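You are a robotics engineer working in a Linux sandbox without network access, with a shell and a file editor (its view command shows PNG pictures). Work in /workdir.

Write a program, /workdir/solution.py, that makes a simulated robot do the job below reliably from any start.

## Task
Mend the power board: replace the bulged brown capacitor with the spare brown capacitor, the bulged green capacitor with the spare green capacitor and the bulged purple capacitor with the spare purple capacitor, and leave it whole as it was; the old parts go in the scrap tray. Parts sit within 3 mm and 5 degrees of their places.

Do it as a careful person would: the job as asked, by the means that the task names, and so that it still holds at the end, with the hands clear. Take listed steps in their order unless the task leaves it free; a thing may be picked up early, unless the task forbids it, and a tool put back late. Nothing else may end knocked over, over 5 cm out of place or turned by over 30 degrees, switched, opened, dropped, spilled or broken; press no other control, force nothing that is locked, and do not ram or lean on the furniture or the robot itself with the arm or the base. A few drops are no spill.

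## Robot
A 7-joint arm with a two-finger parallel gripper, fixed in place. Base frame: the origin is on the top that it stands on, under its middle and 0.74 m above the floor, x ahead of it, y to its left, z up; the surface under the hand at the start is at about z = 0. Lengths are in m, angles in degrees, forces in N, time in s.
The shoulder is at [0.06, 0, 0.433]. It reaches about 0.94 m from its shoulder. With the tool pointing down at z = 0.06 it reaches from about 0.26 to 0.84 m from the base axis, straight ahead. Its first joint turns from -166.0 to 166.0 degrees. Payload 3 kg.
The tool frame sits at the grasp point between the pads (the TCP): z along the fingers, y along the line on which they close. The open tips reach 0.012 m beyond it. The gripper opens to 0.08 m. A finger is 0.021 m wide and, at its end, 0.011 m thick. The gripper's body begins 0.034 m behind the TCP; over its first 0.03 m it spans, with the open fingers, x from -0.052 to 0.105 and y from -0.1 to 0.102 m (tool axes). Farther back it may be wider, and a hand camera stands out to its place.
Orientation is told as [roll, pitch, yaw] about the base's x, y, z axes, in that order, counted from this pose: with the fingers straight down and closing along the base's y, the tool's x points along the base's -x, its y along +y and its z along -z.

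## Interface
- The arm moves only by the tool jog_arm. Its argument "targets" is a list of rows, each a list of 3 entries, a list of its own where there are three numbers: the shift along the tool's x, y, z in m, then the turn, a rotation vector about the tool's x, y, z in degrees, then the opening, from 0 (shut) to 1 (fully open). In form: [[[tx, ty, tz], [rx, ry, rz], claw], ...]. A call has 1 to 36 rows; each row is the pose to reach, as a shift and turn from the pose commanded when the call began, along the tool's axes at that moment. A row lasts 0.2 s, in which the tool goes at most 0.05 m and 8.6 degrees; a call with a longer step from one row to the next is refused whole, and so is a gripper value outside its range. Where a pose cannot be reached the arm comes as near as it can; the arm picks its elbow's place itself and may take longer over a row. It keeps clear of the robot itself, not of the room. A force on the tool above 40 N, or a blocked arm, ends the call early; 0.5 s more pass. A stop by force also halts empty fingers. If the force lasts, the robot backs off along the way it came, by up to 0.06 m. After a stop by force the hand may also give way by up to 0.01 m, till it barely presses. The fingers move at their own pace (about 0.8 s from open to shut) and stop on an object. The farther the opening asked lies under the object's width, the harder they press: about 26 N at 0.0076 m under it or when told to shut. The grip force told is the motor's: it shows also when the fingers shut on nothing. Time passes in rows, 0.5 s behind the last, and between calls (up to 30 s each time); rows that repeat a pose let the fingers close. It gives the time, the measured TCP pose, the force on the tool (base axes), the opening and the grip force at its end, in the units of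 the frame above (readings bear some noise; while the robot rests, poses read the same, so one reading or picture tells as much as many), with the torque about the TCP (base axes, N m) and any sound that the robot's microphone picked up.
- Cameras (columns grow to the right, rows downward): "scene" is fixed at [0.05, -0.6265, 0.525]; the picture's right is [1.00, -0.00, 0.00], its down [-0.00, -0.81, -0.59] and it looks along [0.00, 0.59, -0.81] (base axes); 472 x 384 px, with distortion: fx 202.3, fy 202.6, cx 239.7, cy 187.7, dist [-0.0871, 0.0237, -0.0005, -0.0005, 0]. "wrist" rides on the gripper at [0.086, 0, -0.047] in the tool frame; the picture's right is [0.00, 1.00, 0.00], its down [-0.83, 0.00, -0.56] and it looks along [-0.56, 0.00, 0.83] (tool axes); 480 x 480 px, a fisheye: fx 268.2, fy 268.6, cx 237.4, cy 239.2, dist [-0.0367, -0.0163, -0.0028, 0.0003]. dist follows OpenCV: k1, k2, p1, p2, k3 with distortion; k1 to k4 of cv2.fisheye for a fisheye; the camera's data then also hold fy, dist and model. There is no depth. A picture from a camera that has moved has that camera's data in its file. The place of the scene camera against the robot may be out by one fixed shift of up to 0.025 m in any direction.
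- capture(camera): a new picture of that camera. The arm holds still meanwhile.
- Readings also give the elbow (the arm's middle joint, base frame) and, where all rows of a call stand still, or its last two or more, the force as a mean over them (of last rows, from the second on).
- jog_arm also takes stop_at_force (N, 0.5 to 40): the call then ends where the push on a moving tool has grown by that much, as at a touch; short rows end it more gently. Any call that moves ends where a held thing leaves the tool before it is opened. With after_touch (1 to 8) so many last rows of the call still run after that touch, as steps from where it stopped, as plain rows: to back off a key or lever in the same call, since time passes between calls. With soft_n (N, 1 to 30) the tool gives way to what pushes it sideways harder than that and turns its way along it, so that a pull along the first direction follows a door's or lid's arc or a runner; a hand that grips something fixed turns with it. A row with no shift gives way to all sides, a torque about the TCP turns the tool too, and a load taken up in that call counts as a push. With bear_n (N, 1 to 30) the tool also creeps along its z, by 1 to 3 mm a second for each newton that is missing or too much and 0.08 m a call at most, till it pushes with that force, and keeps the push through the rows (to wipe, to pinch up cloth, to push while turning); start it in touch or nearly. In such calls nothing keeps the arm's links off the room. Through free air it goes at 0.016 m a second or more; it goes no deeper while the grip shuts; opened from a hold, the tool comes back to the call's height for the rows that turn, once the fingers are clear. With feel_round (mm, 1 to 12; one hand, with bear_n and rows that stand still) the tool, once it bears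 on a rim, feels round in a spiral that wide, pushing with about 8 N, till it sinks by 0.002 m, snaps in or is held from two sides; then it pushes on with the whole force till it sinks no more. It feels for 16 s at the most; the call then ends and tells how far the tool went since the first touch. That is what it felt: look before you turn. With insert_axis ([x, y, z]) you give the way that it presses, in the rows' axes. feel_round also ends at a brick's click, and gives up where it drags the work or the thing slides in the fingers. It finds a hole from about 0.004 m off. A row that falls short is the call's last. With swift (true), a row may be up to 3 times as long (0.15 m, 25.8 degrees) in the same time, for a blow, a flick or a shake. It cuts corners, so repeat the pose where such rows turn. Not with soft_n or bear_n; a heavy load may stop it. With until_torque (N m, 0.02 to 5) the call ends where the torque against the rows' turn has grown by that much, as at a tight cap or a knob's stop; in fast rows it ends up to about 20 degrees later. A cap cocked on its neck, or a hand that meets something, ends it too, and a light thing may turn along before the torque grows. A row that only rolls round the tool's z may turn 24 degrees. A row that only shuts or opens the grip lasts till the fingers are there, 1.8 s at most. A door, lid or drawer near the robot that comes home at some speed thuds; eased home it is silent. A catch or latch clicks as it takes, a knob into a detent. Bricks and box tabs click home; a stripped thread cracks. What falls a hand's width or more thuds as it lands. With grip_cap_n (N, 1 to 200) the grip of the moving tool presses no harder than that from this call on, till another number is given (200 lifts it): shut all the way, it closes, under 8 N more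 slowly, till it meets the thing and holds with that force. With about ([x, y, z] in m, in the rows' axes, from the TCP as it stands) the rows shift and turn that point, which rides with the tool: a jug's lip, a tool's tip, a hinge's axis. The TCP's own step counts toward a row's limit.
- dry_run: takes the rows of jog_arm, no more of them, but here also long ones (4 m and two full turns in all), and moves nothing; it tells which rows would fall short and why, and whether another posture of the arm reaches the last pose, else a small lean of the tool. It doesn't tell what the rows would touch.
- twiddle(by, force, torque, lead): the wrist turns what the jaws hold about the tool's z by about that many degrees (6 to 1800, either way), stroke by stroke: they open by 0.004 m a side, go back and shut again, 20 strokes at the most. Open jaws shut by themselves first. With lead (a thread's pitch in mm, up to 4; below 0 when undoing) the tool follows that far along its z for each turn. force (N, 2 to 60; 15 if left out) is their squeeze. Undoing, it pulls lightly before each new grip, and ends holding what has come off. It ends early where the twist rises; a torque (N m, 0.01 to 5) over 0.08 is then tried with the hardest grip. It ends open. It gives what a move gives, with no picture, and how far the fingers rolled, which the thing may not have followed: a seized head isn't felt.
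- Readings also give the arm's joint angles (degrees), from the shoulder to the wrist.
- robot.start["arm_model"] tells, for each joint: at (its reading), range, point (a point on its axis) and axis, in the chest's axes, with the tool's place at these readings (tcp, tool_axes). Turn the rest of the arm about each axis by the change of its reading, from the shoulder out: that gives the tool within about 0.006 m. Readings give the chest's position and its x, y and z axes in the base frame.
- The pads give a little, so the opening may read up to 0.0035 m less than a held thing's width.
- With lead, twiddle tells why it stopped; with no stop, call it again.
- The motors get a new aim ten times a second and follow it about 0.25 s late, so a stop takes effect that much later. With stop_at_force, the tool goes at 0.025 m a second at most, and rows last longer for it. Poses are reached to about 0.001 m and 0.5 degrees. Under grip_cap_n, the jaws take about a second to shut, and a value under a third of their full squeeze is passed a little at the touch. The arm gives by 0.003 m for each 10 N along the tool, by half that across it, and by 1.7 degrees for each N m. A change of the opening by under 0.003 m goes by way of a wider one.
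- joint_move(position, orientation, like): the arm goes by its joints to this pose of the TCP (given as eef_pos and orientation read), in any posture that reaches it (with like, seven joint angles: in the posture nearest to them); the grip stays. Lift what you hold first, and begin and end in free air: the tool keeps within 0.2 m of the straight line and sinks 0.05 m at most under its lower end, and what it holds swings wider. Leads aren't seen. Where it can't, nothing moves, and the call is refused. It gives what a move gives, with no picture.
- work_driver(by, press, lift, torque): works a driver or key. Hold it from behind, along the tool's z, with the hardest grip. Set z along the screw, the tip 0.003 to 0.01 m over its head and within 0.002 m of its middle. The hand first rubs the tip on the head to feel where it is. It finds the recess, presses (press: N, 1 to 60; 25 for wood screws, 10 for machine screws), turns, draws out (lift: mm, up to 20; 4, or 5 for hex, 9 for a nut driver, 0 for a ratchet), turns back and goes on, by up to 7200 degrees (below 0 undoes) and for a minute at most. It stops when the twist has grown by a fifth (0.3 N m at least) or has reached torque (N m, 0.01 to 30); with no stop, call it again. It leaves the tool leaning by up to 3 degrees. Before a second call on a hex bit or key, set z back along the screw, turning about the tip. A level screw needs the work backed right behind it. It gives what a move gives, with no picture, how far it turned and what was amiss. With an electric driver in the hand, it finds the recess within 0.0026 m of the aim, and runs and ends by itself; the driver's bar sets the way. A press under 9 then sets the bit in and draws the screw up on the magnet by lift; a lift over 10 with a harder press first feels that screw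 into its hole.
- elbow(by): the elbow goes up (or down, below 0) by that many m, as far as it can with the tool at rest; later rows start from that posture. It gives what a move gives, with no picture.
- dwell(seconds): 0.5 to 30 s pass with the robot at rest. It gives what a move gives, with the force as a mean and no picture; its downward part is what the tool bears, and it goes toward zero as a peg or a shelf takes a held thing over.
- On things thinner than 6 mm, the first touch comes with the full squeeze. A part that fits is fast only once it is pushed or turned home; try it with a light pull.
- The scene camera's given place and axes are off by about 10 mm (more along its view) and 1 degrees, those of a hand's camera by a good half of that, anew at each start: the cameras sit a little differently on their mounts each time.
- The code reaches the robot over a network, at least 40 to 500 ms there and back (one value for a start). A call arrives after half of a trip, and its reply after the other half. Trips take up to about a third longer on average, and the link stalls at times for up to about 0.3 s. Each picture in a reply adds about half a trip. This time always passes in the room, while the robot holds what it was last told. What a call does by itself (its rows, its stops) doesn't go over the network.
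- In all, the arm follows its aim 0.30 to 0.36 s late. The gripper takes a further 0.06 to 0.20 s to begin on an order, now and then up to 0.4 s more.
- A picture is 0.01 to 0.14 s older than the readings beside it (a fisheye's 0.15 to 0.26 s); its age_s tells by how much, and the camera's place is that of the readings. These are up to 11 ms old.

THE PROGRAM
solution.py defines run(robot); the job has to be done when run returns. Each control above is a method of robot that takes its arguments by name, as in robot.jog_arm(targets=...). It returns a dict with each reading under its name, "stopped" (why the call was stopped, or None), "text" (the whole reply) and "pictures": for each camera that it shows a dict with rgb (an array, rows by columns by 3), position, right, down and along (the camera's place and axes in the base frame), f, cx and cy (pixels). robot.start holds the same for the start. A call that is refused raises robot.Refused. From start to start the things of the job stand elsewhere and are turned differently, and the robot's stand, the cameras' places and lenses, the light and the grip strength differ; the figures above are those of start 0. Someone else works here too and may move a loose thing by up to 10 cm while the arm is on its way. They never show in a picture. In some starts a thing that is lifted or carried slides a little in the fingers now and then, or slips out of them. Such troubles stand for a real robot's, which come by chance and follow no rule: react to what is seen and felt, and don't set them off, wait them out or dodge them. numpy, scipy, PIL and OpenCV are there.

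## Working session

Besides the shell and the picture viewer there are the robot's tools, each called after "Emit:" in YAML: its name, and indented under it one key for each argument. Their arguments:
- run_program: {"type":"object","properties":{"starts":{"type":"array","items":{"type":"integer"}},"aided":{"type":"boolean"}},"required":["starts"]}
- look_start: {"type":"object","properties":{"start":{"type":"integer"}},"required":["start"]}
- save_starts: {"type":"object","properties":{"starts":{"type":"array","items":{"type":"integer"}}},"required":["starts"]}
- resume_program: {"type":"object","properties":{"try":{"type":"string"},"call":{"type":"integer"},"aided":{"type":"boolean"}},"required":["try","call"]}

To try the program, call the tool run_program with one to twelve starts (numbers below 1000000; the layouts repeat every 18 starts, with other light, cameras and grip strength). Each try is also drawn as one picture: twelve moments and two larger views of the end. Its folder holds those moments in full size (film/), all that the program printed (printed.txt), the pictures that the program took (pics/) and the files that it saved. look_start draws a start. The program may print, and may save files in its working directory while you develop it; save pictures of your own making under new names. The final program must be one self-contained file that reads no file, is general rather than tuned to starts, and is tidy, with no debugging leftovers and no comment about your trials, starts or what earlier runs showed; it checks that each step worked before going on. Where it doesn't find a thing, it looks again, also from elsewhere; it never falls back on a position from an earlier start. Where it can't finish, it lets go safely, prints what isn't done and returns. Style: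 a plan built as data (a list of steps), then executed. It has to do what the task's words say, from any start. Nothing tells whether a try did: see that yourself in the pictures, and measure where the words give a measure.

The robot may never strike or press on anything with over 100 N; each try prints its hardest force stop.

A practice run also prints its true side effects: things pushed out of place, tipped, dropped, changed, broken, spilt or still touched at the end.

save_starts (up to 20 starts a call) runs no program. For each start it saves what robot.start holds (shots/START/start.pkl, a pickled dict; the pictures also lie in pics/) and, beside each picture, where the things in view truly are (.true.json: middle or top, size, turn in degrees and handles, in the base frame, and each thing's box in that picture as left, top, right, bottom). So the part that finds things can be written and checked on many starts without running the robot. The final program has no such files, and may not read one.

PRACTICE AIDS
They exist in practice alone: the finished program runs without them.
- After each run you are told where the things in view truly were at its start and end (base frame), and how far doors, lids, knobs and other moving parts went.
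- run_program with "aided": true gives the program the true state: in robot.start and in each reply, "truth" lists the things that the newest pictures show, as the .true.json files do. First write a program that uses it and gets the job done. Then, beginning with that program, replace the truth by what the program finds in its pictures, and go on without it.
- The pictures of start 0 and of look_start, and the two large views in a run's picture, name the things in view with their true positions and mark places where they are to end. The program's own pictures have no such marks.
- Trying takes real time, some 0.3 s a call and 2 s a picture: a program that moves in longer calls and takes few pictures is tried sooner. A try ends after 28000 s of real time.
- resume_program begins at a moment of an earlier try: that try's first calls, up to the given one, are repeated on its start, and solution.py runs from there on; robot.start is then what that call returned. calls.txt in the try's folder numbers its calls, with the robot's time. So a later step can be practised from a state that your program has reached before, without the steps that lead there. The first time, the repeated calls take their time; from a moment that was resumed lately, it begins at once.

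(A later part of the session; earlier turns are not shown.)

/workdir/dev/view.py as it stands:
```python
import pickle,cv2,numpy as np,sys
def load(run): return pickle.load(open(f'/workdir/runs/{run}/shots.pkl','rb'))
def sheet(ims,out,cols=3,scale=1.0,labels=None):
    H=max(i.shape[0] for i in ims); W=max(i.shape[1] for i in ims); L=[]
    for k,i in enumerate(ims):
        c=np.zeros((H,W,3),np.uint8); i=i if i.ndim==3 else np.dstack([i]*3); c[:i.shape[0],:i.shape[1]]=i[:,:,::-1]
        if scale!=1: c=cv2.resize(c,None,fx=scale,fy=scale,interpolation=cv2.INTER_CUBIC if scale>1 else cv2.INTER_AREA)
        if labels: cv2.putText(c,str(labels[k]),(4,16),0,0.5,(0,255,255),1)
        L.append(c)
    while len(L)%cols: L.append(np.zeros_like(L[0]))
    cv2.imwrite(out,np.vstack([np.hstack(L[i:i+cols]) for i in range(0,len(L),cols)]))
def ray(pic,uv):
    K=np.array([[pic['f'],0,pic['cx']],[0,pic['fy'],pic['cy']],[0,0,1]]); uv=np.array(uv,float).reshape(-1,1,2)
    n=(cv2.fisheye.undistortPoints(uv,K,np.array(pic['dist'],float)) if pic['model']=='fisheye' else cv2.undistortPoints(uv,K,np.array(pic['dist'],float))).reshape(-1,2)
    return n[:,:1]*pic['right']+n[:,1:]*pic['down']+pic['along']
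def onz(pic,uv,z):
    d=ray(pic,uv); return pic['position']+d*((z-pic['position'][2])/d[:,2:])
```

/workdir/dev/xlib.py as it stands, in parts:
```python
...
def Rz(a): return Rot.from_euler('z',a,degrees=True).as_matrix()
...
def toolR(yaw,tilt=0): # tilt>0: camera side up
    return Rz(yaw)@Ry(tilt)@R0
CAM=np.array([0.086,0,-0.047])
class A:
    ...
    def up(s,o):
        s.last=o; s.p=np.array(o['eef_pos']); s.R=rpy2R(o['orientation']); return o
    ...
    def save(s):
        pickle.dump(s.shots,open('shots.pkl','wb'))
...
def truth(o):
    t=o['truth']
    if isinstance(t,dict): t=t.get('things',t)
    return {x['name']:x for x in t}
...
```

Emit:
resume_program:
  try: "006_start11"
  call: 8
  aided: true

```text
start 11: the program ran to its end; ended at 62 s after 24 calls; force stops 0; side effects: rc new brown is still touched; picture: runs/010_start11/film.png
truly, at the start (base frame, m): dead power board middle [0.319, 0.103, 0.031], turned -24.0 degrees; spare brown capacitor middle [0.697, 0.046, 0.009], turned 122.0 degrees; spare green capacitor middle [0.669, -0.079, 0.008], turned 161.0 degrees; spare purple capacitor middle [0.348, -0.067, 0.006], turned 156.0 degrees; bulged brown capacitor middle [0.277, 0.082, 0.045], turned -24.0 degrees; bulged green capacitor middle [0.362, 0.087, 0.041], turned -24.0 degrees; bulged purple capacitor middle [0.378, 0.038, 0.039], turned -24.0 degrees; scrap top [0.591, 0.143, 0.004], turned -19.0 degrees; scrap tray middle [0.591, 0.143, 0.014], turned -19.0 degrees; spares tray middle [0.552, -0.025, 0.007], turned -2.0 degrees; repair leaflet middle [0.471, 0.385, 0.133], turned 1.0 degrees; dust blower middle [0.735, 0.313, 0.059], turned 180.0 degrees; dusting brush middle [0.73, 0.383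, 0.065], turned 180.0 degrees; swab tube middle [0.805, 0.313, 0.047], turned 0.0 degrees; screen spray middle [0.8, 0.383, 0.062], turned 0.0 degrees
truly, at the end (base frame, m): dead power board middle [0.319, 0.103, 0.031], turned -24.0 degrees; spare brown capacitor middle [0.303, 0.019, 0.037], turned 148.0 degrees; spare green capacitor middle [0.669, -0.079, 0.008], turned 161.0 degrees; spare purple capacitor middle [0.348, -0.067, 0.006], turned 156.0 degrees; bulged brown capacitor middle [0.277, 0.082, 0.045], turned -24.0 degrees; bulged green capacitor middle [0.362, 0.087, 0.041], turned -24.0 degrees; bulged purple capacitor middle [0.378, 0.038, 0.039], turned -24.0 degrees; scrap top [0.591, 0.143, 0.004], turned -19.0 degrees; spares tray middle [0.552, -0.025, 0.007], turned -2.0 degrees; scrap tray middle [0.591, 0.143, 0.014], turned -19.0 degrees; orange plug middle [0.216, 0.328, 0.009], turned 0.0 degrees; red plug middle [0.181, 0.328, 0.009], turned 0.0 degrees; purple plug middle [0.146, 0.328, 0.009], turned 0.0 degrees; pink plug middle [0.111, 0.328, 0.009], turned 0.0 degrees; white plug middle [0.076, 0.328, 0.009], turned 0.0 degrees; repair leaflet middle [0.471, 0.385, 0.133], turned 1.0 degrees
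Fu -0.4
low [291.6  -5.4  23.5] [0.3, -0.3, 66.0] F [-0.24, -0.13, -0.25] op 0.0171 8.3   ([0.297, 0.006, 0.018], 156.0, 91)
      C rel edge [-39.6  18.2] Fu -0.6
in [299.7  12.   22.2] [0.0, 0.0, 66.0] F [0.7, -0.5, 0.0] op 0.0171 8.8  STOP ([0.305, 0.023, 0.017], 156.0, 90)
      C rel edge [-20.5  16.9] Fu -0.2
plate [300.1  11.8  22.2] [0.0, 0.0, 66.0] F [0.2, 0.2, 0.4] op 0.0171 8.6  STOP ([0.305, 0.023, 0.017], 156.0, 90)
      C rel edge [-20.5  16.9] Fu 0.3
ceiling [302.5  16.8  23.6] [0.0, 0.0, 66.0] F [1.0, -1.1, -0.8] op 0.0171 9.2  STOP ([0.307, 0.028, 0.018], 156.0, 90)
      C rel edge [-15.   18.3] Fu -0.6
cap [302.5  16.8  23.5] [0.0, 0.0, 66.0] F [0.13, 0.08, -0.31] op 0.0174 4.8   ([0.307, 0.028, 0.018], 156.0, 90)
      C rel edge [-15.   18.2] Fu -0.4
al 80 [300.5  14.8  25.4] [0.0, 0.1, 66.0] F [-0.69, -0.47, -1.92] op 0.0174 5.6   ([0.306, 0.026, 0.019], 155.0, 86)
      C rel edge [-17.6  20.1] Fu -1.4
al 70 [301.7  14.2  29.8] [0.1, 0.1, 66.1] F [-1.57, -0.23, -2.55] op 0.0174 5.3   ([0.306, 0.025, 0.02], 154.0, 75)
      C rel edge [-17.7  24.5] Fu -0.9
al 60 [300.3  13.2  32.8] [0.0, 0.1, 66.0] F [1.83, -0.14, -3.22] op 0.0174 5.2   ([0.305, 0.024, 0.021], 152.0, 69)
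      C rel edge [-19.2  27.5] Fu -1.1
al 50 [300.7  14.5  36.6] [0.0, -0.2, 65.9] F [-1.36, -3.11, -1.9] op 0.0174 5.4   ([0.305, 0.024, 0.022], 152.0, 60)
      C rel edge [-17.8  31.3] Fu -1.8
al 40 [300.8  15.1  39.6] [0.0, -0.3, 65.9] F [-0.66, -1.3, -1.62] op 0.0174 5.0   ([0.304, 0.023, 0.023], 151.0, 52)
      C rel edge [-17.2  34.3] Fu -0.4
al 30 [302.4  16.3  41.3] [-0.1, 0.3, 65.9] F [-1.21, -1.45, -1.04] op 0.0174 5.4   ([0.305, 0.023, 0.023], 150.0, 46)
      C rel edge [-15.5  36. ] Fu -2.4
al 20 [302.3  17.3  45. ] [0.0, 0.3, 65.9] F [-0.85, -0.83, -1.21] op 0.0174 5.2   ([0.304, 0.022, 0.025], 149.0, 37)
      C rel edge [-14.6  39.7] Fu -0.2
al 10 [303.1  20.2  46.2] [0.0, -0.1, 65.9] F [-0.54, -1.07, -0.64] op 0.0174 5.6   ([0.304, 0.023, 0.025], 148.0, 29)
      C rel edge [-11.6  40.9] Fu -0.8
al 0 [304.4  22.2  49.6] [0.0, -0.1, 66.4] F [-0.04, -0.65, -0.59] op 0.0174 5.4   ([0.305, 0.023, 0.027], 148.0, 18)
      C rel edge [-9.2 44.3] Fu -0.9
firm [304.4  22.2  49.5] [0.0, -0.1, 66.4] F [0.05, 0.05, -0.12] op 0.0166 23.6   ([0.305, 0.023, 0.027], 148.0, 18)
      C rel edge [-9.2 44.2] Fu 0.1
up [303.3  18.9  59.3] [0.0, -0.1, 66.4] F [0.13, -0.02, 0.4] op 0.0166 24.3   ([0.303, 0.019, 0.037], 148.0, 18)
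      C rel edge [-12.7  54. ] Fu -0.2
```

```bash
cd /workdir/dev; cat > e9.py <<'E'
def run(robot):
    a=A(robot); T=truth(robot.start)
    cp,cR=a.p.copy(),a.R.copy()
    def cmd(p,R,hold=0,step=0.04,tag=''):
        nonlocal cp,cR
        d=cR.T@(np.array(p)-cp); rv=Rot.from_matrix(cR.T@R).as_rotvec(degrees=True)
        n=max(1,int(np.ceil(max(np.linalg.norm(d)/step,np.linalg.norm(rv)/7))))
        rows=[[list(d*k/n),list(rv*k/n),1] for k in range(1,n+1)]; rows+=[rows[-1]]*hold
        a.up(robot.jog_arm(targets=rows)); cp,cR=np.array(p,float),R
        s=f'{tag} e {((a.p-cp)*1000).round(1)} {Rot.from_matrix(a.R@cR.T).as_rotvec(degrees=True).round(1)}'
        p1=a.p; a.up(robot.dwell(seconds=0.5)); print(s,' drift',((a.p-p1)*1000).round(1))
    def shot(n):
        o=a.shot(n); p=o['pictures']['wrist']; print('     cam',(a.R.T@(p['position']-a.p)*1000).round(1),(a.R.T@p['along']).round(4),(a.R.T@p['right']).round(4))
    cmd(a.p+[0,0,0.08],a.R)
    b=np.array(T['dead power board']['centre']); by=T['dead power board']['yaw']; b[2]=0.03
    for dist,yaw,tilt,off in [(0.3,0,34,0),(0.2,0,34,0),(0.2,90,20,0),(0.2,170,10,0),(0.2,170,-10,0.03),(0.2,80,0,0),(0.2,-10,0,0),(0.2,-80,20,0),(0.16,-80,30,0.04)]:
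        R=toolR(by+yaw,tilt); ax=R@np.array([-0.5625,0,0.8268])
        cmd(b+Rz(by)@np.array([off,0,0])-ax*dist-R@CAM,R,tag=f'{dist} {yaw} {tilt}'); shot('cal')
    q=np.array([0.36,-0.04,0.09]); R=toolR(by)
    cmd(q+[0,0,0.03],R)
    for k in range(6): cmd(q-[0,0,0.002*k],R,tag='down')
    q=cp.copy()
    for k in [1,2,3,4,5,6,5,4,3,2,1,0]: cmd(q+[0.0005*k,0,0],R,tag=f'x{k}')
    for k in [1,2,3,4,5,6,5,4,3,2,1,0]: cmd(q+[0,0.0005*k,0],R,tag=f'y{k}')
    for k in range(3): cmd(q,R,hold=3,tag='same')
    shot('near'); shot('near')
    a.save()
E
cat xlib.py e9.py > ../solution.py
```

```text
(no output)
```

Emit:
run_program:
  starts: [4]
  aided: true

```text
start 4: the program ran to its end; ended at 127 s after 99 calls; force stops 0; side effects: none; picture: runs/011_start4/film.png
truly, at the start (base frame, m): dead power board middle [0.304, -0.046, 0.031], turned 8.0 degrees; spare brown capacitor middle [0.464, 0.087, 0.009], turned -92.0 degrees; spare green capacitor middle [0.538, -0.181, 0.008], turned -151.0 degrees; spare purple capacitor middle [0.458, -0.186, 0.006], turned 157.0 degrees; bulged brown capacitor middle [0.279, -0.085, 0.045], turned 8.0 degrees; bulged green capacitor middle [0.349, -0.038, 0.041], turned 8.0 degrees; bulged purple capacitor middle [0.388, -0.071, 0.039], turned 8.0 degrees; scrap top [0.569, 0.054, 0.004], turned -1.0 degrees; repair leaflet middle [0.478, 0.262, 0.133], turned 8.0 degrees; scrap tray middle [0.569, 0.054, 0.014], turned -1.0 degrees; dust blower middle [0.735, 0.213, 0.059], turned 180.0 degrees; dusting brush middle [0.73, 0.283, 0.065], turned 180.0 degrees; spares tray middle [0.603, -0.078, 0.007], turned 4.0 degrees; swab tube middle [0.805, 0.213, 0.047], turned 0.0 degrees; screen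 spray middle [0.8, 0.283, 0.062], turned 0.0 degrees; orange plug middle [0.216, 0.228, 0.009], turned 0.0 degrees
truly, at the end (base frame, m): dead power board middle [0.304, -0.046, 0.031], turned 8.0 degrees; spare brown capacitor middle [0.464, 0.087, 0.009], turned -92.0 degrees; spare green capacitor middle [0.538, -0.181, 0.008], turned -151.0 degrees; spare purple capacitor middle [0.458, -0.186, 0.006], turned 157.0 degrees; bulged brown capacitor middle [0.279, -0.085, 0.045], turned 8.0 degrees; bulged green capacitor middle [0.349, -0.038, 0.041], turned 8.0 degrees; bulged purple capacitor middle [0.388, -0.071, 0.039], turned 8.0 degrees; scrap top [0.569, 0.054, 0.004], turned -1.0 degrees; orange plug middle [0.216, 0.228, 0.009], turned 0.0 degrees; scrap tray middle [0.569, 0.054, 0.014], turned -1.0 degrees; spares tray middle [0.603, -0.078, 0.007], turned 4.0 degrees; pink plug middle [0.111, 0.228, 0.009], turned 0.0 degrees; repair leaflet middle [0.478, 0.262, 0.133], turned 8.0 degrees; white plug middle [0.076, 0.228, 0.009], turned 0.0 degrees; orange lead middle [0.216, 0.341, 0.006]; red lead middle [0.181, 0.341, 0.006]
76.1]  drift [-0.1 -0.1  0.1]
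     cam [ 87.   -0.  -46.6] [-5.645e-01  3.000e-04  8.254e-01] [ 4.e-04  1.e+00 -2.e-04]
 e [-79.8   1.2  29.2] [ -6.5 -13.1  65.3]  drift [ 0.  -0.1  0. ]
down e [-71.9   1.8  29.6] [ -6.6 -13.   65.3]  drift [-0.1  0.2  0. ]
down e [-72.1   2.1  29.8] [ -6.5 -13.1  65.3]  drift [ 0.  -0.1  0. ]
down e [-71.9   2.   29.5] [ -6.6 -13.   65.3]  drift [ 0.   0.  -0.1]
down e [-70.9   1.8  30.6] [ -6.6 -13.   65.3]  drift [0.  0.1 0. ]
down e [-71.    2.   30.5] [ -6.6 -13.   65.3]  drift [0.  0.  0.1]
down e [-71.2   1.7  30.6] [ -6.6 -13.   65.3]  drift [0.  0.1 0. ]
x1 e [-70.4   2.7  30.5] [ -6.6 -13.   65.3]  drift [-0.1  0.   0. ]
x2 e [-71.    2.7  30.5] [ -6.6 -13.   65.3]  drift [0. 0. 0.]
x3 e [-71.3   3.7  30.5] [ -6.6 -13.   65.3]  drift [ 0.  -0.1  0. ]
x4 e [-71.8   3.6  30.5] [ -6.6 -13.   65.3]  drift [0. 0. 0.]
x5 e [-72.2   4.9  30.4] [ -6.6 -13.   65.3]  drift [ 0.  -0.1  0. ]
x6 e [-72.7   4.8  30.4] [ -6.6 -13.   65.3]  drift [0. 0. 0.]
x5 e [-72.2   4.8  30.4] [ -6.6 -13.   65.3]  drift [0. 0. 0.]
x4 e [-71.9   3.8  30.5] [ -6.6 -13.   65.3]  drift [0. 0. 0.]
x3 e [-71.4   3.8  30.5] [ -6.6 -13.   65.3]  drift [0. 0. 0.]
x2 e [-70.9   3.8  30.5] [ -6.6 -13.   65.3]  drift [0. 0. 0.]
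x1 e [-70.4   2.6  30.4] [ -6.6 -13.   65.3]  drift [0.1 0.  0. ]
x0 e [-70.8   2.9  30.3] [ -6.6 -13.   65.3]  drift [0. 0. 0.]
y1 e [-70.8   2.4  30.3] [ -6.6 -13.   65.3]  drift [0. 0. 0.]
y2 e [-70.8   1.9  30.3] [ -6.6 -13.   65.3]  drift [0. 0. 0.]
y3 e [-71.7   1.4  30.3] [ -6.6 -13.   65.3]  drift [ 0.  -0.1  0. ]
y4 e [-71.7   0.8  30.3] [ -6.6 -13.   65.3]  drift [0. 0. 0.]
y5 e [-73.    0.5  30.2] [ -6.6 -13.   65.3]  drift [0. 0. 0.]
y6 e [-73.    0.   30.2] [ -6.6 -13.   65.3]  drift [0. 0. 0.]
y5 e [-73.    0.5  30.2] [ -6.6 -13.   65.3]  drift [0. 0. 0.]
y4 e [-73.    1.   30.2] [ -6.6 -13.   65.3]  drift [0. 0. 0.]
y3 e [-72.    1.4  30.2] [ -6.6 -13.   65.3]  drift [0. 0. 0.]
y2 e [-72.    1.9  30.2] [ -6.6 -13.   65.3]  drift [0. 0. 0.]
y1 e [-70.8   2.3  30.2] [ -6.6 -13.   65.3]  drift [0. 0. 0.]
y0 e [-70.8   2.8  30.2] [ -6.6 -13.   65.3]  drift [0. 0. 0.]
same e [-70.8   2.8  30.2] [ -6.6 -13.   65.3]  drift [0. 0. 0.]
same e [-70.8   2.8  30.2] [ -6.6 -13.   65.3]  drift [0. 0. 0.]
same e [-70.8   2.8  30.2] [ -6.6 -13.   65.3]  drift [0. 0. 0.]
     cam [ 86.3   1.4 -47.2] [-0.564  -0.0017  0.8258] [-0.0013  1.      0.0012]
     cam [ 86.3   1.4 -47.2] [-0.564  -0.0017  0.8257] [-0.0013  1.      0.0012]
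```

```bash
cd /workdir/dev; head -20 ../runs/011_start4/printed.txt
```

```text
 e [-0.5 -0.1  0. ] [0. 0. 0.]  drift [0.2 0.  0. ]
0.3 0 34 e [-0.5  0.3 -0.6] [ 0.1  0.  -0.1]  drift [0.  0.4 0. ]
     cam [ 86.7   0.1 -46.6] [-5.637e-01  7.000e-04  8.260e-01] [-3.000e-04  9.999e-01 -1.100e-03]
0.2 0 34 e [-0.2  0.2 -0.1] [-0.1  0.2  0.1]  drift [-0.2 -0.1 -0.1]
     cam [ 86.6   0.1 -46.5] [-5.638e-01  7.000e-04  8.259e-01] [-6.0e-04  1.0e+00 -1.2e-03]
0.2 90 20 e [-0.6 -0.3 -0.1] [ 0.  -0.1 -0.2]  drift [0.1 0.1 0.2]
     cam [ 85.4   1.2 -47.4] [-0.5618 -0.0018  0.8272] [-8.0e-04  1.0e+00  1.7e-03]
0.2 170 10 e [-0.1  0.3  0. ] [-0.1  0.2 -0.1]  drift [0.  0.1 0. ]
     cam [ 84.8   0.1 -47.3] [-0.5607 -0.0009  0.828 ] [-1.4e-03  1.0e+00  1.0e-04]
0.2 170 -10 e [0.1 0.4 0.4] [ 0.2 -0.2  0.1]  drift [-0.3  0.1 -0.4]
     cam [ 84.6   0.1 -46.7] [-5.610e-01 -7.000e-04  8.278e-01] [-0.e+00  1.e+00  8.e-04]
0.2 80 0 e [-0.3  0.1  0. ] [ 0.2 -0.1 -0. ]  drift [ 0.  -0.1  0. ]
     cam [ 85.5   1.2 -47.1] [-0.5629 -0.0016  0.8266] [4.0e-04 1.0e+00 2.3e-03]
0.2 -10 0 e [ 15.  -15.3  -0.4] [-0.  -0.2 51.9]  drift [ 0.2 -0.1 -0.1]
     cam [ 86.7   1.1 -47.2] [-0.5637 -0.0014  0.826 ] [-1.1e-03  1.0e+00  9.0e-04]
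0.2 -80 20 e [ 3.   9.5 -1.6] [-2.  -8.6 77. ]  drift [0. 0. 0.]
     cam [ 87.   -0.  -46.8] [-0.5643  0.0012  0.8256] [-0.      1.     -0.0014]
0.16 -80 30 e [-42.5  28.2  40.1] [ -7.5 -17.2  76.1]  drift [-0.1 -0.1  0.1]
     cam [ 87.   -0.  -46.6] [-5.645e-01  3.000e-04  8.254e-01] [ 4.e-04  1.e+00 -2.e-04]
 e [-79.8   1.2  29.2] [ -6.5 -13.1  65.3]  drift [ 0.  -0.1  0. ]
```

```bash
cd /workdir/dev; cat > cal0.py <<'E'
from view import *
from xlib import *
from scipy.optimize import least_squares
from scipy.ndimage import map_coordinates
np.set_printoptions(precision=2,suppress=True,linewidth=150)
def proj(pic,R,p,X):
    c=(X-p)@R; r=np.hypot(c[...,0],c[...,1])+1e-12; th=np.arctan2(r,c[...,2]); k=pic['dist']; t2=th*th
    d=th*(1+t2*(k[0]+t2*(k[1]+t2*(k[2]+t2*k[3]))))/r
    return np.stack([pic['f']*c[...,0]*d+pic['cx'],pic['fy']*c[...,1]*d+pic['cy']],-1)
NOM=np.column_stack([[0,1,0],[-0.8268,0,-0.5625],[-0.5625,0,0.8268]])
def given(s,src):
    pic=s['pic']
    if src=='cam':
        R=Rot.from_matrix(np.column_stack([pic['right'],pic['down'],pic['along']])).as_matrix(); return R,np.array(pic['position'])
    return s['R']@Rot.from_matrix(NOM).as_matrix(), s['p']+s['R']@np.array([0.0857,0,-0.047])
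def pose(s,x,src):
    R,p=given(s,src); return R@Rot.from_rotvec(x[3:6]*np.pi/180).as_matrix(), p+R@x[:3]/1000
def edgepts(hx,hy):
    P=[];N=[]
    for t in np.linspace(-0.9,0.9,30):
        for sg in (1,-1):
            P+=[(t*hx,sg*hy,0),(sg*hx,t*hy,0)]; N+=[(0,sg,0),(sg,0,0)]
    return np.array(P),np.array(N,float)
def world(x,P): return P@Rz(x[8]).T+np.array([x[6],x[7],x[9]])/1000
def fit(S,x0,src,free,verbose=True):
    x=x0.copy()
    for W in [14,6,3,3]:
        obs=[]
        P,N=edgepts(x[10]/1000,x[11]/1000)
        for s in S:
            im=s['pic']['rgb'].astype(float); o=im[...,0]-im[...,2]
            R,p=pose(s,x,src); uv=proj(s['pic'],R,p,world(x,P)); T=np.cross(N,[0,0,1])
            t=proj(s['pic'],R,p,world(x,P+T*1e-3))-uv; n=np.stack([t[:,1],-t[:,0]],1); n/=np.linalg.norm(n,axis=1)[:,None]
            n*=np.sign(((proj(s['pic'],R,p,world(x,P+N*1e-3))-uv)*n).sum(1))[:,None]
            ds=np.arange(-W-3,W+3.01,0.25); q=uv[:,None]+n[:,None]*ds[None,:,None]
            pr=map_coordinates(o,[q[...,1],q[...,0]],order=1,cval=np.nan)
            g=pr[:,:-8]-pr[:,8:]; g=np.nan_to_num(g); dd=ds[4:-4]; k=np.argmax(g[:,8:-8],1)+8; i=np.arange(len(k))
            w=np.clip(g-0.5*g[i,k][:,None],0,None)*(abs(np.arange(g.shape[1])-k[:,None])<=8); d=(w*dd).sum(1)/(w.sum(1)+1e-9)
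            ok=(g[i,k]>30)&(pr[i,np.minimum(k+16,pr.shape[1]-1)]<15)&(pr[i,k-8]>60)&(uv[:,1]<420)
            obs.append((s,ok,(uv+n*d[:,None])[ok],n[ok]))
        def res(y,split=False):
            z=x.copy(); z[free]=y; P,N=edgepts(z[10]/1000,z[11]/1000)
            r=[((proj(s['pic'],*pose(s,z,src),world(z,P[ok]))-q)*n).sum(1)+z[12] for s,ok,q,n in obs]
            return r if split else np.concatenate(r)
        o=least_squares(res,x[free],loss='cauchy',f_scale=max(W/6,0.3)); x[free]=o.x
    if verbose: print(src,x,'med',np.array([np.median(abs(r)) for r in res(o.x,True)]))
    return x
if __name__=='__main__':
    S=[s for s in load('011_start4') if s['name']=='cal']
    x0=np.array([0,0,0,0,0,0,304,-46,8,30,100,70,0.])
    for src in ['cam','eef']:
        fit(S,x0,src,list(range(13)))
        x=fit(S,x0,src,[0,1,2,3,4,5,6,7,8,12])
    x=fit(S,x0,'cam',list(range(13)))
    s=S[1]; R,p=pose(s,x,'cam'); gx,gy=np.meshgrid(np.arange(-0.12,0.12,0.0002),np.arange(0.09,-0.09,-0.0002))
    uv=proj(s['pic'],R,p,world(x,np.stack([gx,gy,0*gx],-1))).astype(np.float32)
    im=cv2.remap(s['pic']['rgb'],uv[...,0],uv[...,1],cv2.INTER_CUBIC)[:,:,::-1].copy()
    for k in range(-12,13):
        cv2.line(im,(600+50*k,0),(600+50*k,12),(255,255,255)); cv2.putText(im,str(k*10),(590+50*k,25),0,0.4,(255,255,255))
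        cv2.line(im,(0,450-50*k),(12,450-50*k),(255,255,255)); cv2.putText(im,str(k*10),(14,454-50*k),0,0.4,(255,255,255))
    cv2.imwrite('../v/a.png',im)
E
python3 cal0.py
```

```text
cam [ -7.56  -0.54  -6.22  -0.11   0.61   0.36 302.98 -45.73   7.65  29.07  99.59  69.61   0.58] med [0.11 0.16 0.15 0.12 0.22 0.09 0.08 0.09 0.11]
cam [ -7.58   0.37  -7.16   0.04   0.61   0.3  303.01 -45.74   7.72  30.   100.    70.     0.19] med [0.15 0.24 0.06 0.17 0.2  0.11 0.11 0.11 0.1 ]
eef [ -7.65  -0.18  -7.02  -0.04   0.63   0.32 303.71 -45.87   7.74  29.18  99.55  69.61   0.82] med [0.15 0.14 0.15 0.11 0.1  0.15 0.14 0.1  0.11]
eef [ -7.64   0.56  -7.99   0.07   0.62   0.25 303.75 -45.88   7.8   30.   100.    70.     0.46] med [0.12 0.22 0.09 0.14 0.11 0.2  0.11 0.14 0.11]
cam [ -7.56  -0.54  -6.22  -0.11   0.61   0.36 302.98 -45.73   7.65  29.07  99.59  69.61   0.58] med [0.11 0.16 0.15 0.12 0.22 0.09 0.08 0.09 0.11]
```

View /workdir/v/a.png

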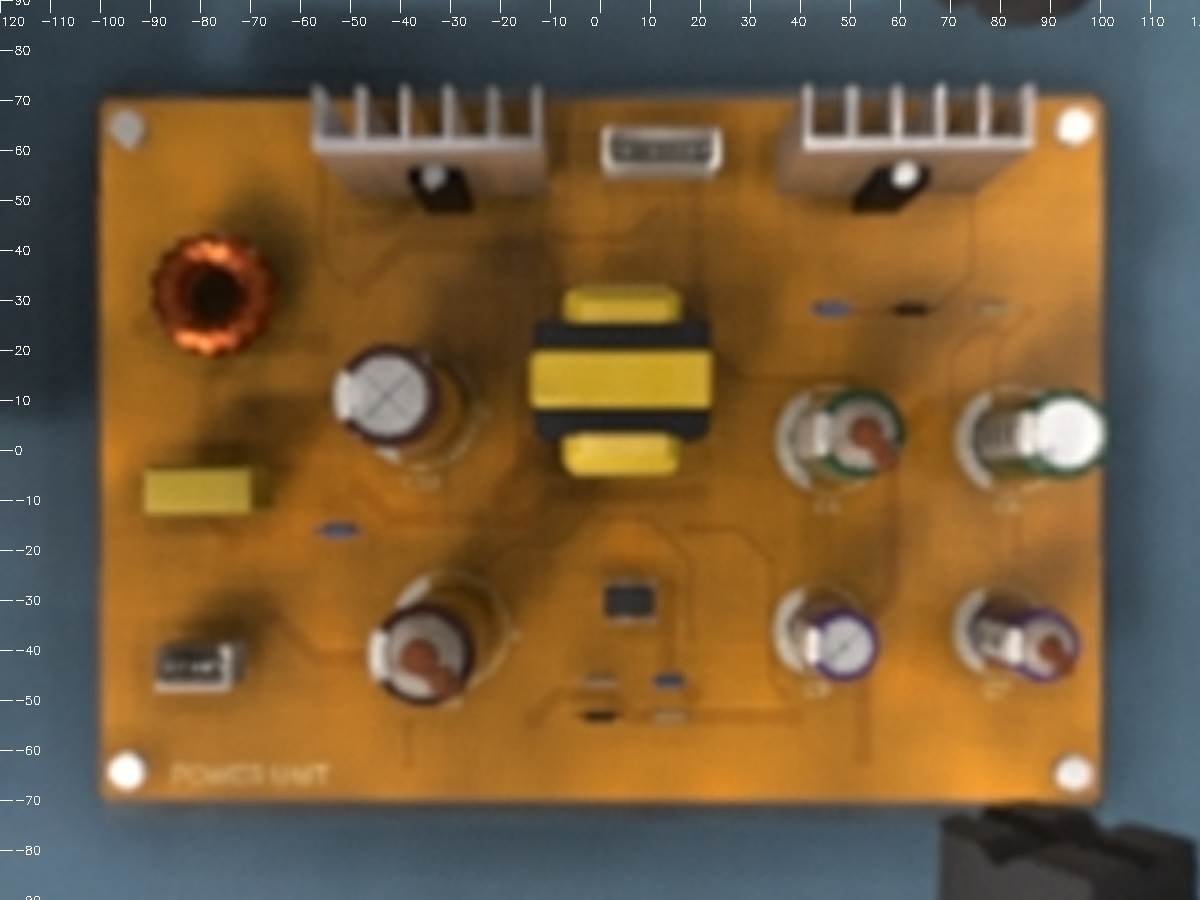

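```bash
cd /workdir; ls; ls dev runs; cat dev/xlib.py; cat dev/view.py; cat dev/cal0.py
```

```text
dev
pics
runs
shots
solution.py
start0
v
dev:
cal0.py
e1.py
e2.py
e3.py
e4.py
e5.py
e6.py
e7.py
e8.py
e9.py
view.py
xlib.py

runs:
002_start1
003_start4
004_start4
005_start9
006_start11
007_start4
008_start11
009_start11
010_start11
011_start4
import numpy as np, pickle, time
from scipy.spatial.transform import Rotation as Rot
R0=np.diag([-1.,1,-1])
def rpy2R(o): return Rot.from_euler('xyz',o,degrees=True).as_matrix()@R0
def R2rpy(R): return Rot.from_matrix(R@R0).as_euler('xyz',degrees=True)
def Rz(a): return Rot.from_euler('z',a,degrees=True).as_matrix()
def Ry(a): return Rot.from_euler('y',a,degrees=True).as_matrix()
def Rx(a): return Rot.from_euler('x',a,degrees=True).as_matrix()
def toolR(yaw,tilt=0): # tilt>0: camera side up
    return Rz(yaw)@Ry(tilt)@R0
CAM=np.array([0.086,0,-0.047])
class A:
    def __init__(s,robot):
        s.r=robot; s.claw=1.0; s.shots=[]; s.up(robot.start); s.claw=min(1,s.last['opening']/0.08)
    def up(s,o):
        s.last=o; s.p=np.array(o['eef_pos']); s.R=rpy2R(o['orientation']); return o
    def go(s,p,R=None,claw=None,step=0.04,astep=7,hold=0,**kw):
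        R=s.R if R is None else R
        if claw is not None: s.claw=claw
        for it in range(5):
            d=s.R.T@(np.array(p)-s.p); rv=Rot.from_matrix(s.R.T@R).as_rotvec(degrees=True)
            n=max(1,int(np.ceil(max(np.linalg.norm(d)/step,np.linalg.norm(rv)/astep))))
            m=min(n,36-hold)
            rows=[[list(d*k/n),list(rv*k/n),s.claw] for k in range(1,m+1)]
            rows+= [rows[-1]]*hold
            o=s.up(s.r.jog_arm(targets=rows,**kw))
            if o['stopped'] and 'as was asked' not in o['stopped']: print('stopped',o['stopped'])
            if m==n or o['stopped']: break
        return o
    def grip(s,claw,n=1,**kw):
        s.claw=claw
        return s.up(s.r.jog_arm(targets=[[[0,0,0],[0,0,0],claw]]*n,**kw))
    def shot(s,name,cam='wrist'):
        o=s.r.capture(camera=cam)
        s.shots.append(dict(name=name,cam=cam,pic=o['pictures'][cam],p=s.p.copy(),R=s.R.copy(),o={k:v for k,v in o.items() if k!='pictures'}))
        return o
    def save(s):
        pickle.dump(s.shots,open('shots.pkl','wb'))
    def look(s,target,dist,yaw,tilt,name=None):
        R=toolR(yaw,tilt); ax=R@np.array([-0.5625,0,0.8268])
        p=np.array(target)-ax*dist-R@CAM
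        s.go(p,R,hold=2)
        if name: s.shot(name)
def truth(o):
    t=o['truth']
    if isinstance(t,dict): t=t.get('things',t)
    return {x['name']:x for x in t}
def rep(a,tag,name=None):
    o=a.last; s=''
    if name and 'truth' in o:
        x=truth(o).get(name); s=(x['centre'],x['yaw'],x['tilt']) if x else None
    print(tag,np.round(a.p*1000,1),o['orientation'],'F',o.get('mean force',o['contact_force']),'op',o['opening'],o['grip_force'],o.get('heard',''),'STOP' if o['stopped'] else '',s)
def path(a,poses,**kw):
    rows=[[list(a.R.T@(p-a.p)),list(Rot.from_matrix(a.R.T@R).as_rotvec(degrees=True)),a.claw] for p,R in poses]
    return a.up(a.r.jog_arm(targets=rows,**kw))
import pickle,cv2,numpy as np,sys
def load(run): return pickle.load(open(f'/workdir/runs/{run}/shots.pkl','rb'))
def sheet(ims,out,cols=3,scale=1.0,labels=None):
    H=max(i.shape[0] for i in ims); W=max(i.shape[1] for i in ims); L=[]
    for k,i in enumerate(ims):
        c=np.zeros((H,W,3),np.uint8); i=i if i.ndim==3 else np.dstack([i]*3); c[:i.shape[0],:i.shape[1]]=i[:,:,::-1]
        if scale!=1: c=cv2.resize(c,None,fx=scale,fy=scale,interpolation=cv2.INTER_CUBIC if scale>1 else cv2.INTER_AREA)
        if labels: cv2.putText(c,str(labels[k]),(4,16),0,0.5,(0,255,255),1)
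        L.append(c)
    while len(L)%cols: L.append(np.zeros_like(L[0]))
    cv2.imwrite(out,np.vstack([np.hstack(L[i:i+cols]) for i in range(0,len(L),cols)]))
def ray(pic,uv):
    K=np.array([[pic['f'],0,pic['cx']],[0,pic['fy'],pic['cy']],[0,0,1]]); uv=np.array(uv,float).reshape(-1,1,2)
    n=(cv2.fisheye.undistortPoints(uv,K,np.array(pic['dist'],float)) if pic['model']=='fisheye' else cv2.undistortPoints(uv,K,np.array(pic['dist'],float))).reshape(-1,2)
    return n[:,:1]*pic['right']+n[:,1:]*pic['down']+pic['along']
def onz(pic,uv,z):
    d=ray(pic,uv); return pic['position']+d*((z-pic['position'][2])/d[:,2:])
from view import *
from xlib import *
from scipy.optimize import least_squares
from scipy.ndimage import map_coordinates
np.set_printoptions(precision=2,suppress=True,linewidth=150)
def proj(pic,R,p,X):
    c=(X-p)@R; r=np.hypot(c[...,0],c[...,1])+1e-12; th=np.arctan2(r,c[...,2]); k=pic['dist']; t2=th*th
    d=th*(1+t2*(k[0]+t2*(k[1]+t2*(k[2]+t2*k[3]))))/r
    return np.stack([pic['f']*c[...,0]*d+pic['cx'],pic['fy']*c[...,1]*d+pic['cy']],-1)
NOM=np.column_stack([[0,1,0],[-0.8268,0,-0.5625],[-0.5625,0,0.8268]])
def given(s,src):
    pic=s['pic']
    if src=='cam':
        R=Rot.from_matrix(np.column_stack([pic['right'],pic['down'],pic['along']])).as_matrix(); return R,np.array(pic['position'])
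    return s['R']@Rot.from_matrix(NOM).as_matrix(), s['p']+s['R']@np.array([0.0857,0,-0.047])
def pose(s,x,src):
    R,p=given(s,src); return R@Rot.from_rotvec(x[3:6]*np.pi/180).as_matrix(), p+R@x[:3]/1000
def edgepts(hx,hy):
    P=[];N=[]
    for t in np.linspace(-0.9,0.9,30):
        for sg in (1,-1):
            P+=[(t*hx,sg*hy,0),(sg*hx,t*hy,0)]; N+=[(0,sg,0),(sg,0,0)]
    return np.array(P),np.array(N,float)
def world(x,P): return P@Rz(x[8]).T+np.array([x[6],x[7],x[9]])/1000
def fit(S,x0,src,free,verbose=True):
    x=x0.copy()
    for W in [14,6,3,3]:
        obs=[]
        P,N=edgepts(x[10]/1000,x[11]/1000)
        for s in S:
            im=s['pic']['rgb'].astype(float); o=im[...,0]-im[...,2]
            R,p=pose(s,x,src); uv=proj(s['pic'],R,p,world(x,P)); T=np.cross(N,[0,0,1])
            t=proj(s['pic'],R,p,world(x,P+T*1e-3))-uv; n=np.stack([t[:,1],-t[:,0]],1); n/=np.linalg.norm(n,axis=1)[:,None]
            n*=np.sign(((proj(s['pic'],R,p,world(x,P+N*1e-3))-uv)*n).sum(1))[:,None]
            ds=np.arange(-W-3,W+3.01,0.25); q=uv[:,None]+n[:,None]*ds[None,:,None]
            pr=map_coordinates(o,[q[...,1],q[...,0]],order=1,cval=np.nan)
            g=pr[:,:-8]-pr[:,8:]; g=np.nan_to_num(g); dd=ds[4:-4]; k=np.argmax(g[:,8:-8],1)+8; i=np.arange(len(k))
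            w=np.clip(g-0.5*g[i,k][:,None],0,None)*(abs(np.arange(g.shape[1])-k[:,None])<=8); d=(w*dd).sum(1)/(w.sum(1)+1e-9)
            ok=(g[i,k]>30)&(pr[i,np.minimum(k+16,pr.shape[1]-1)]<15)&(pr[i,k-8]>60)&(uv[:,1]<420)
            obs.append((s,ok,(uv+n*d[:,None])[ok],n[ok]))
        def res(y,split=False):
            z=x.copy(); z[free]=y; P,N=edgepts(z[10]/1000,z[11]/1000)
            r=[((proj(s['pic'],*pose(s,z,src),world(z,P[ok]))-q)*n).sum(1)+z[12] for s,ok,q,n in obs]
            return r if split else np.concatenate(r)
        o=least_squares(res,x[free],loss='cauchy',f_scale=max(W/6,0.3)); x[free]=o.x
    if verbose: print(src,x,'med',np.array([np.median(abs(r)) for r in res(o.x,True)]))
    return x
if __name__=='__main__':
    S=[s for s in load('011_start4') if s['name']=='cal']
    x0=np.array([0,0,0,0,0,0,304,-46,8,30,100,70,0.])
    for src in ['cam','eef']:
        fit(S,x0,src,list(range(13)))
        x=fit(S,x0,src,[0,1,2,3,4,5,6,7,8,12])
    x=fit(S,x0,'cam',list(range(13)))
    s=S[1]; R,p=pose(s,x,'cam'); gx,gy=np.meshgrid(np.arange(-0.12,0.12,0.0002),np.arange(0.09,-0.09,-0.0002))
    uv=proj(s['pic'],R,p,world(x,np.stack([gx,gy,0*gx],-1))).astype(np.float32)
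    im=cv2.remap(s['pic']['rgb'],uv[...,0],uv[...,1],cv2.INTER_CUBIC)[:,:,::-1].copy()
    for k in range(-12,13):
        cv2.line(im,(600+50*k,0),(600+50*k,12),(255,255,255)); cv2.putText(im,str(k*10),(590+50*k,25),0,0.4,(255,255,255))
        cv2.line(im,(0,450-50*k),(12,450-50*k),(255,255,255)); cv2.putText(im,str(k*10),(14,454-50*k),0,0.4,(255,255,255))
    cv2.imwrite('../v/a.png',im)
```

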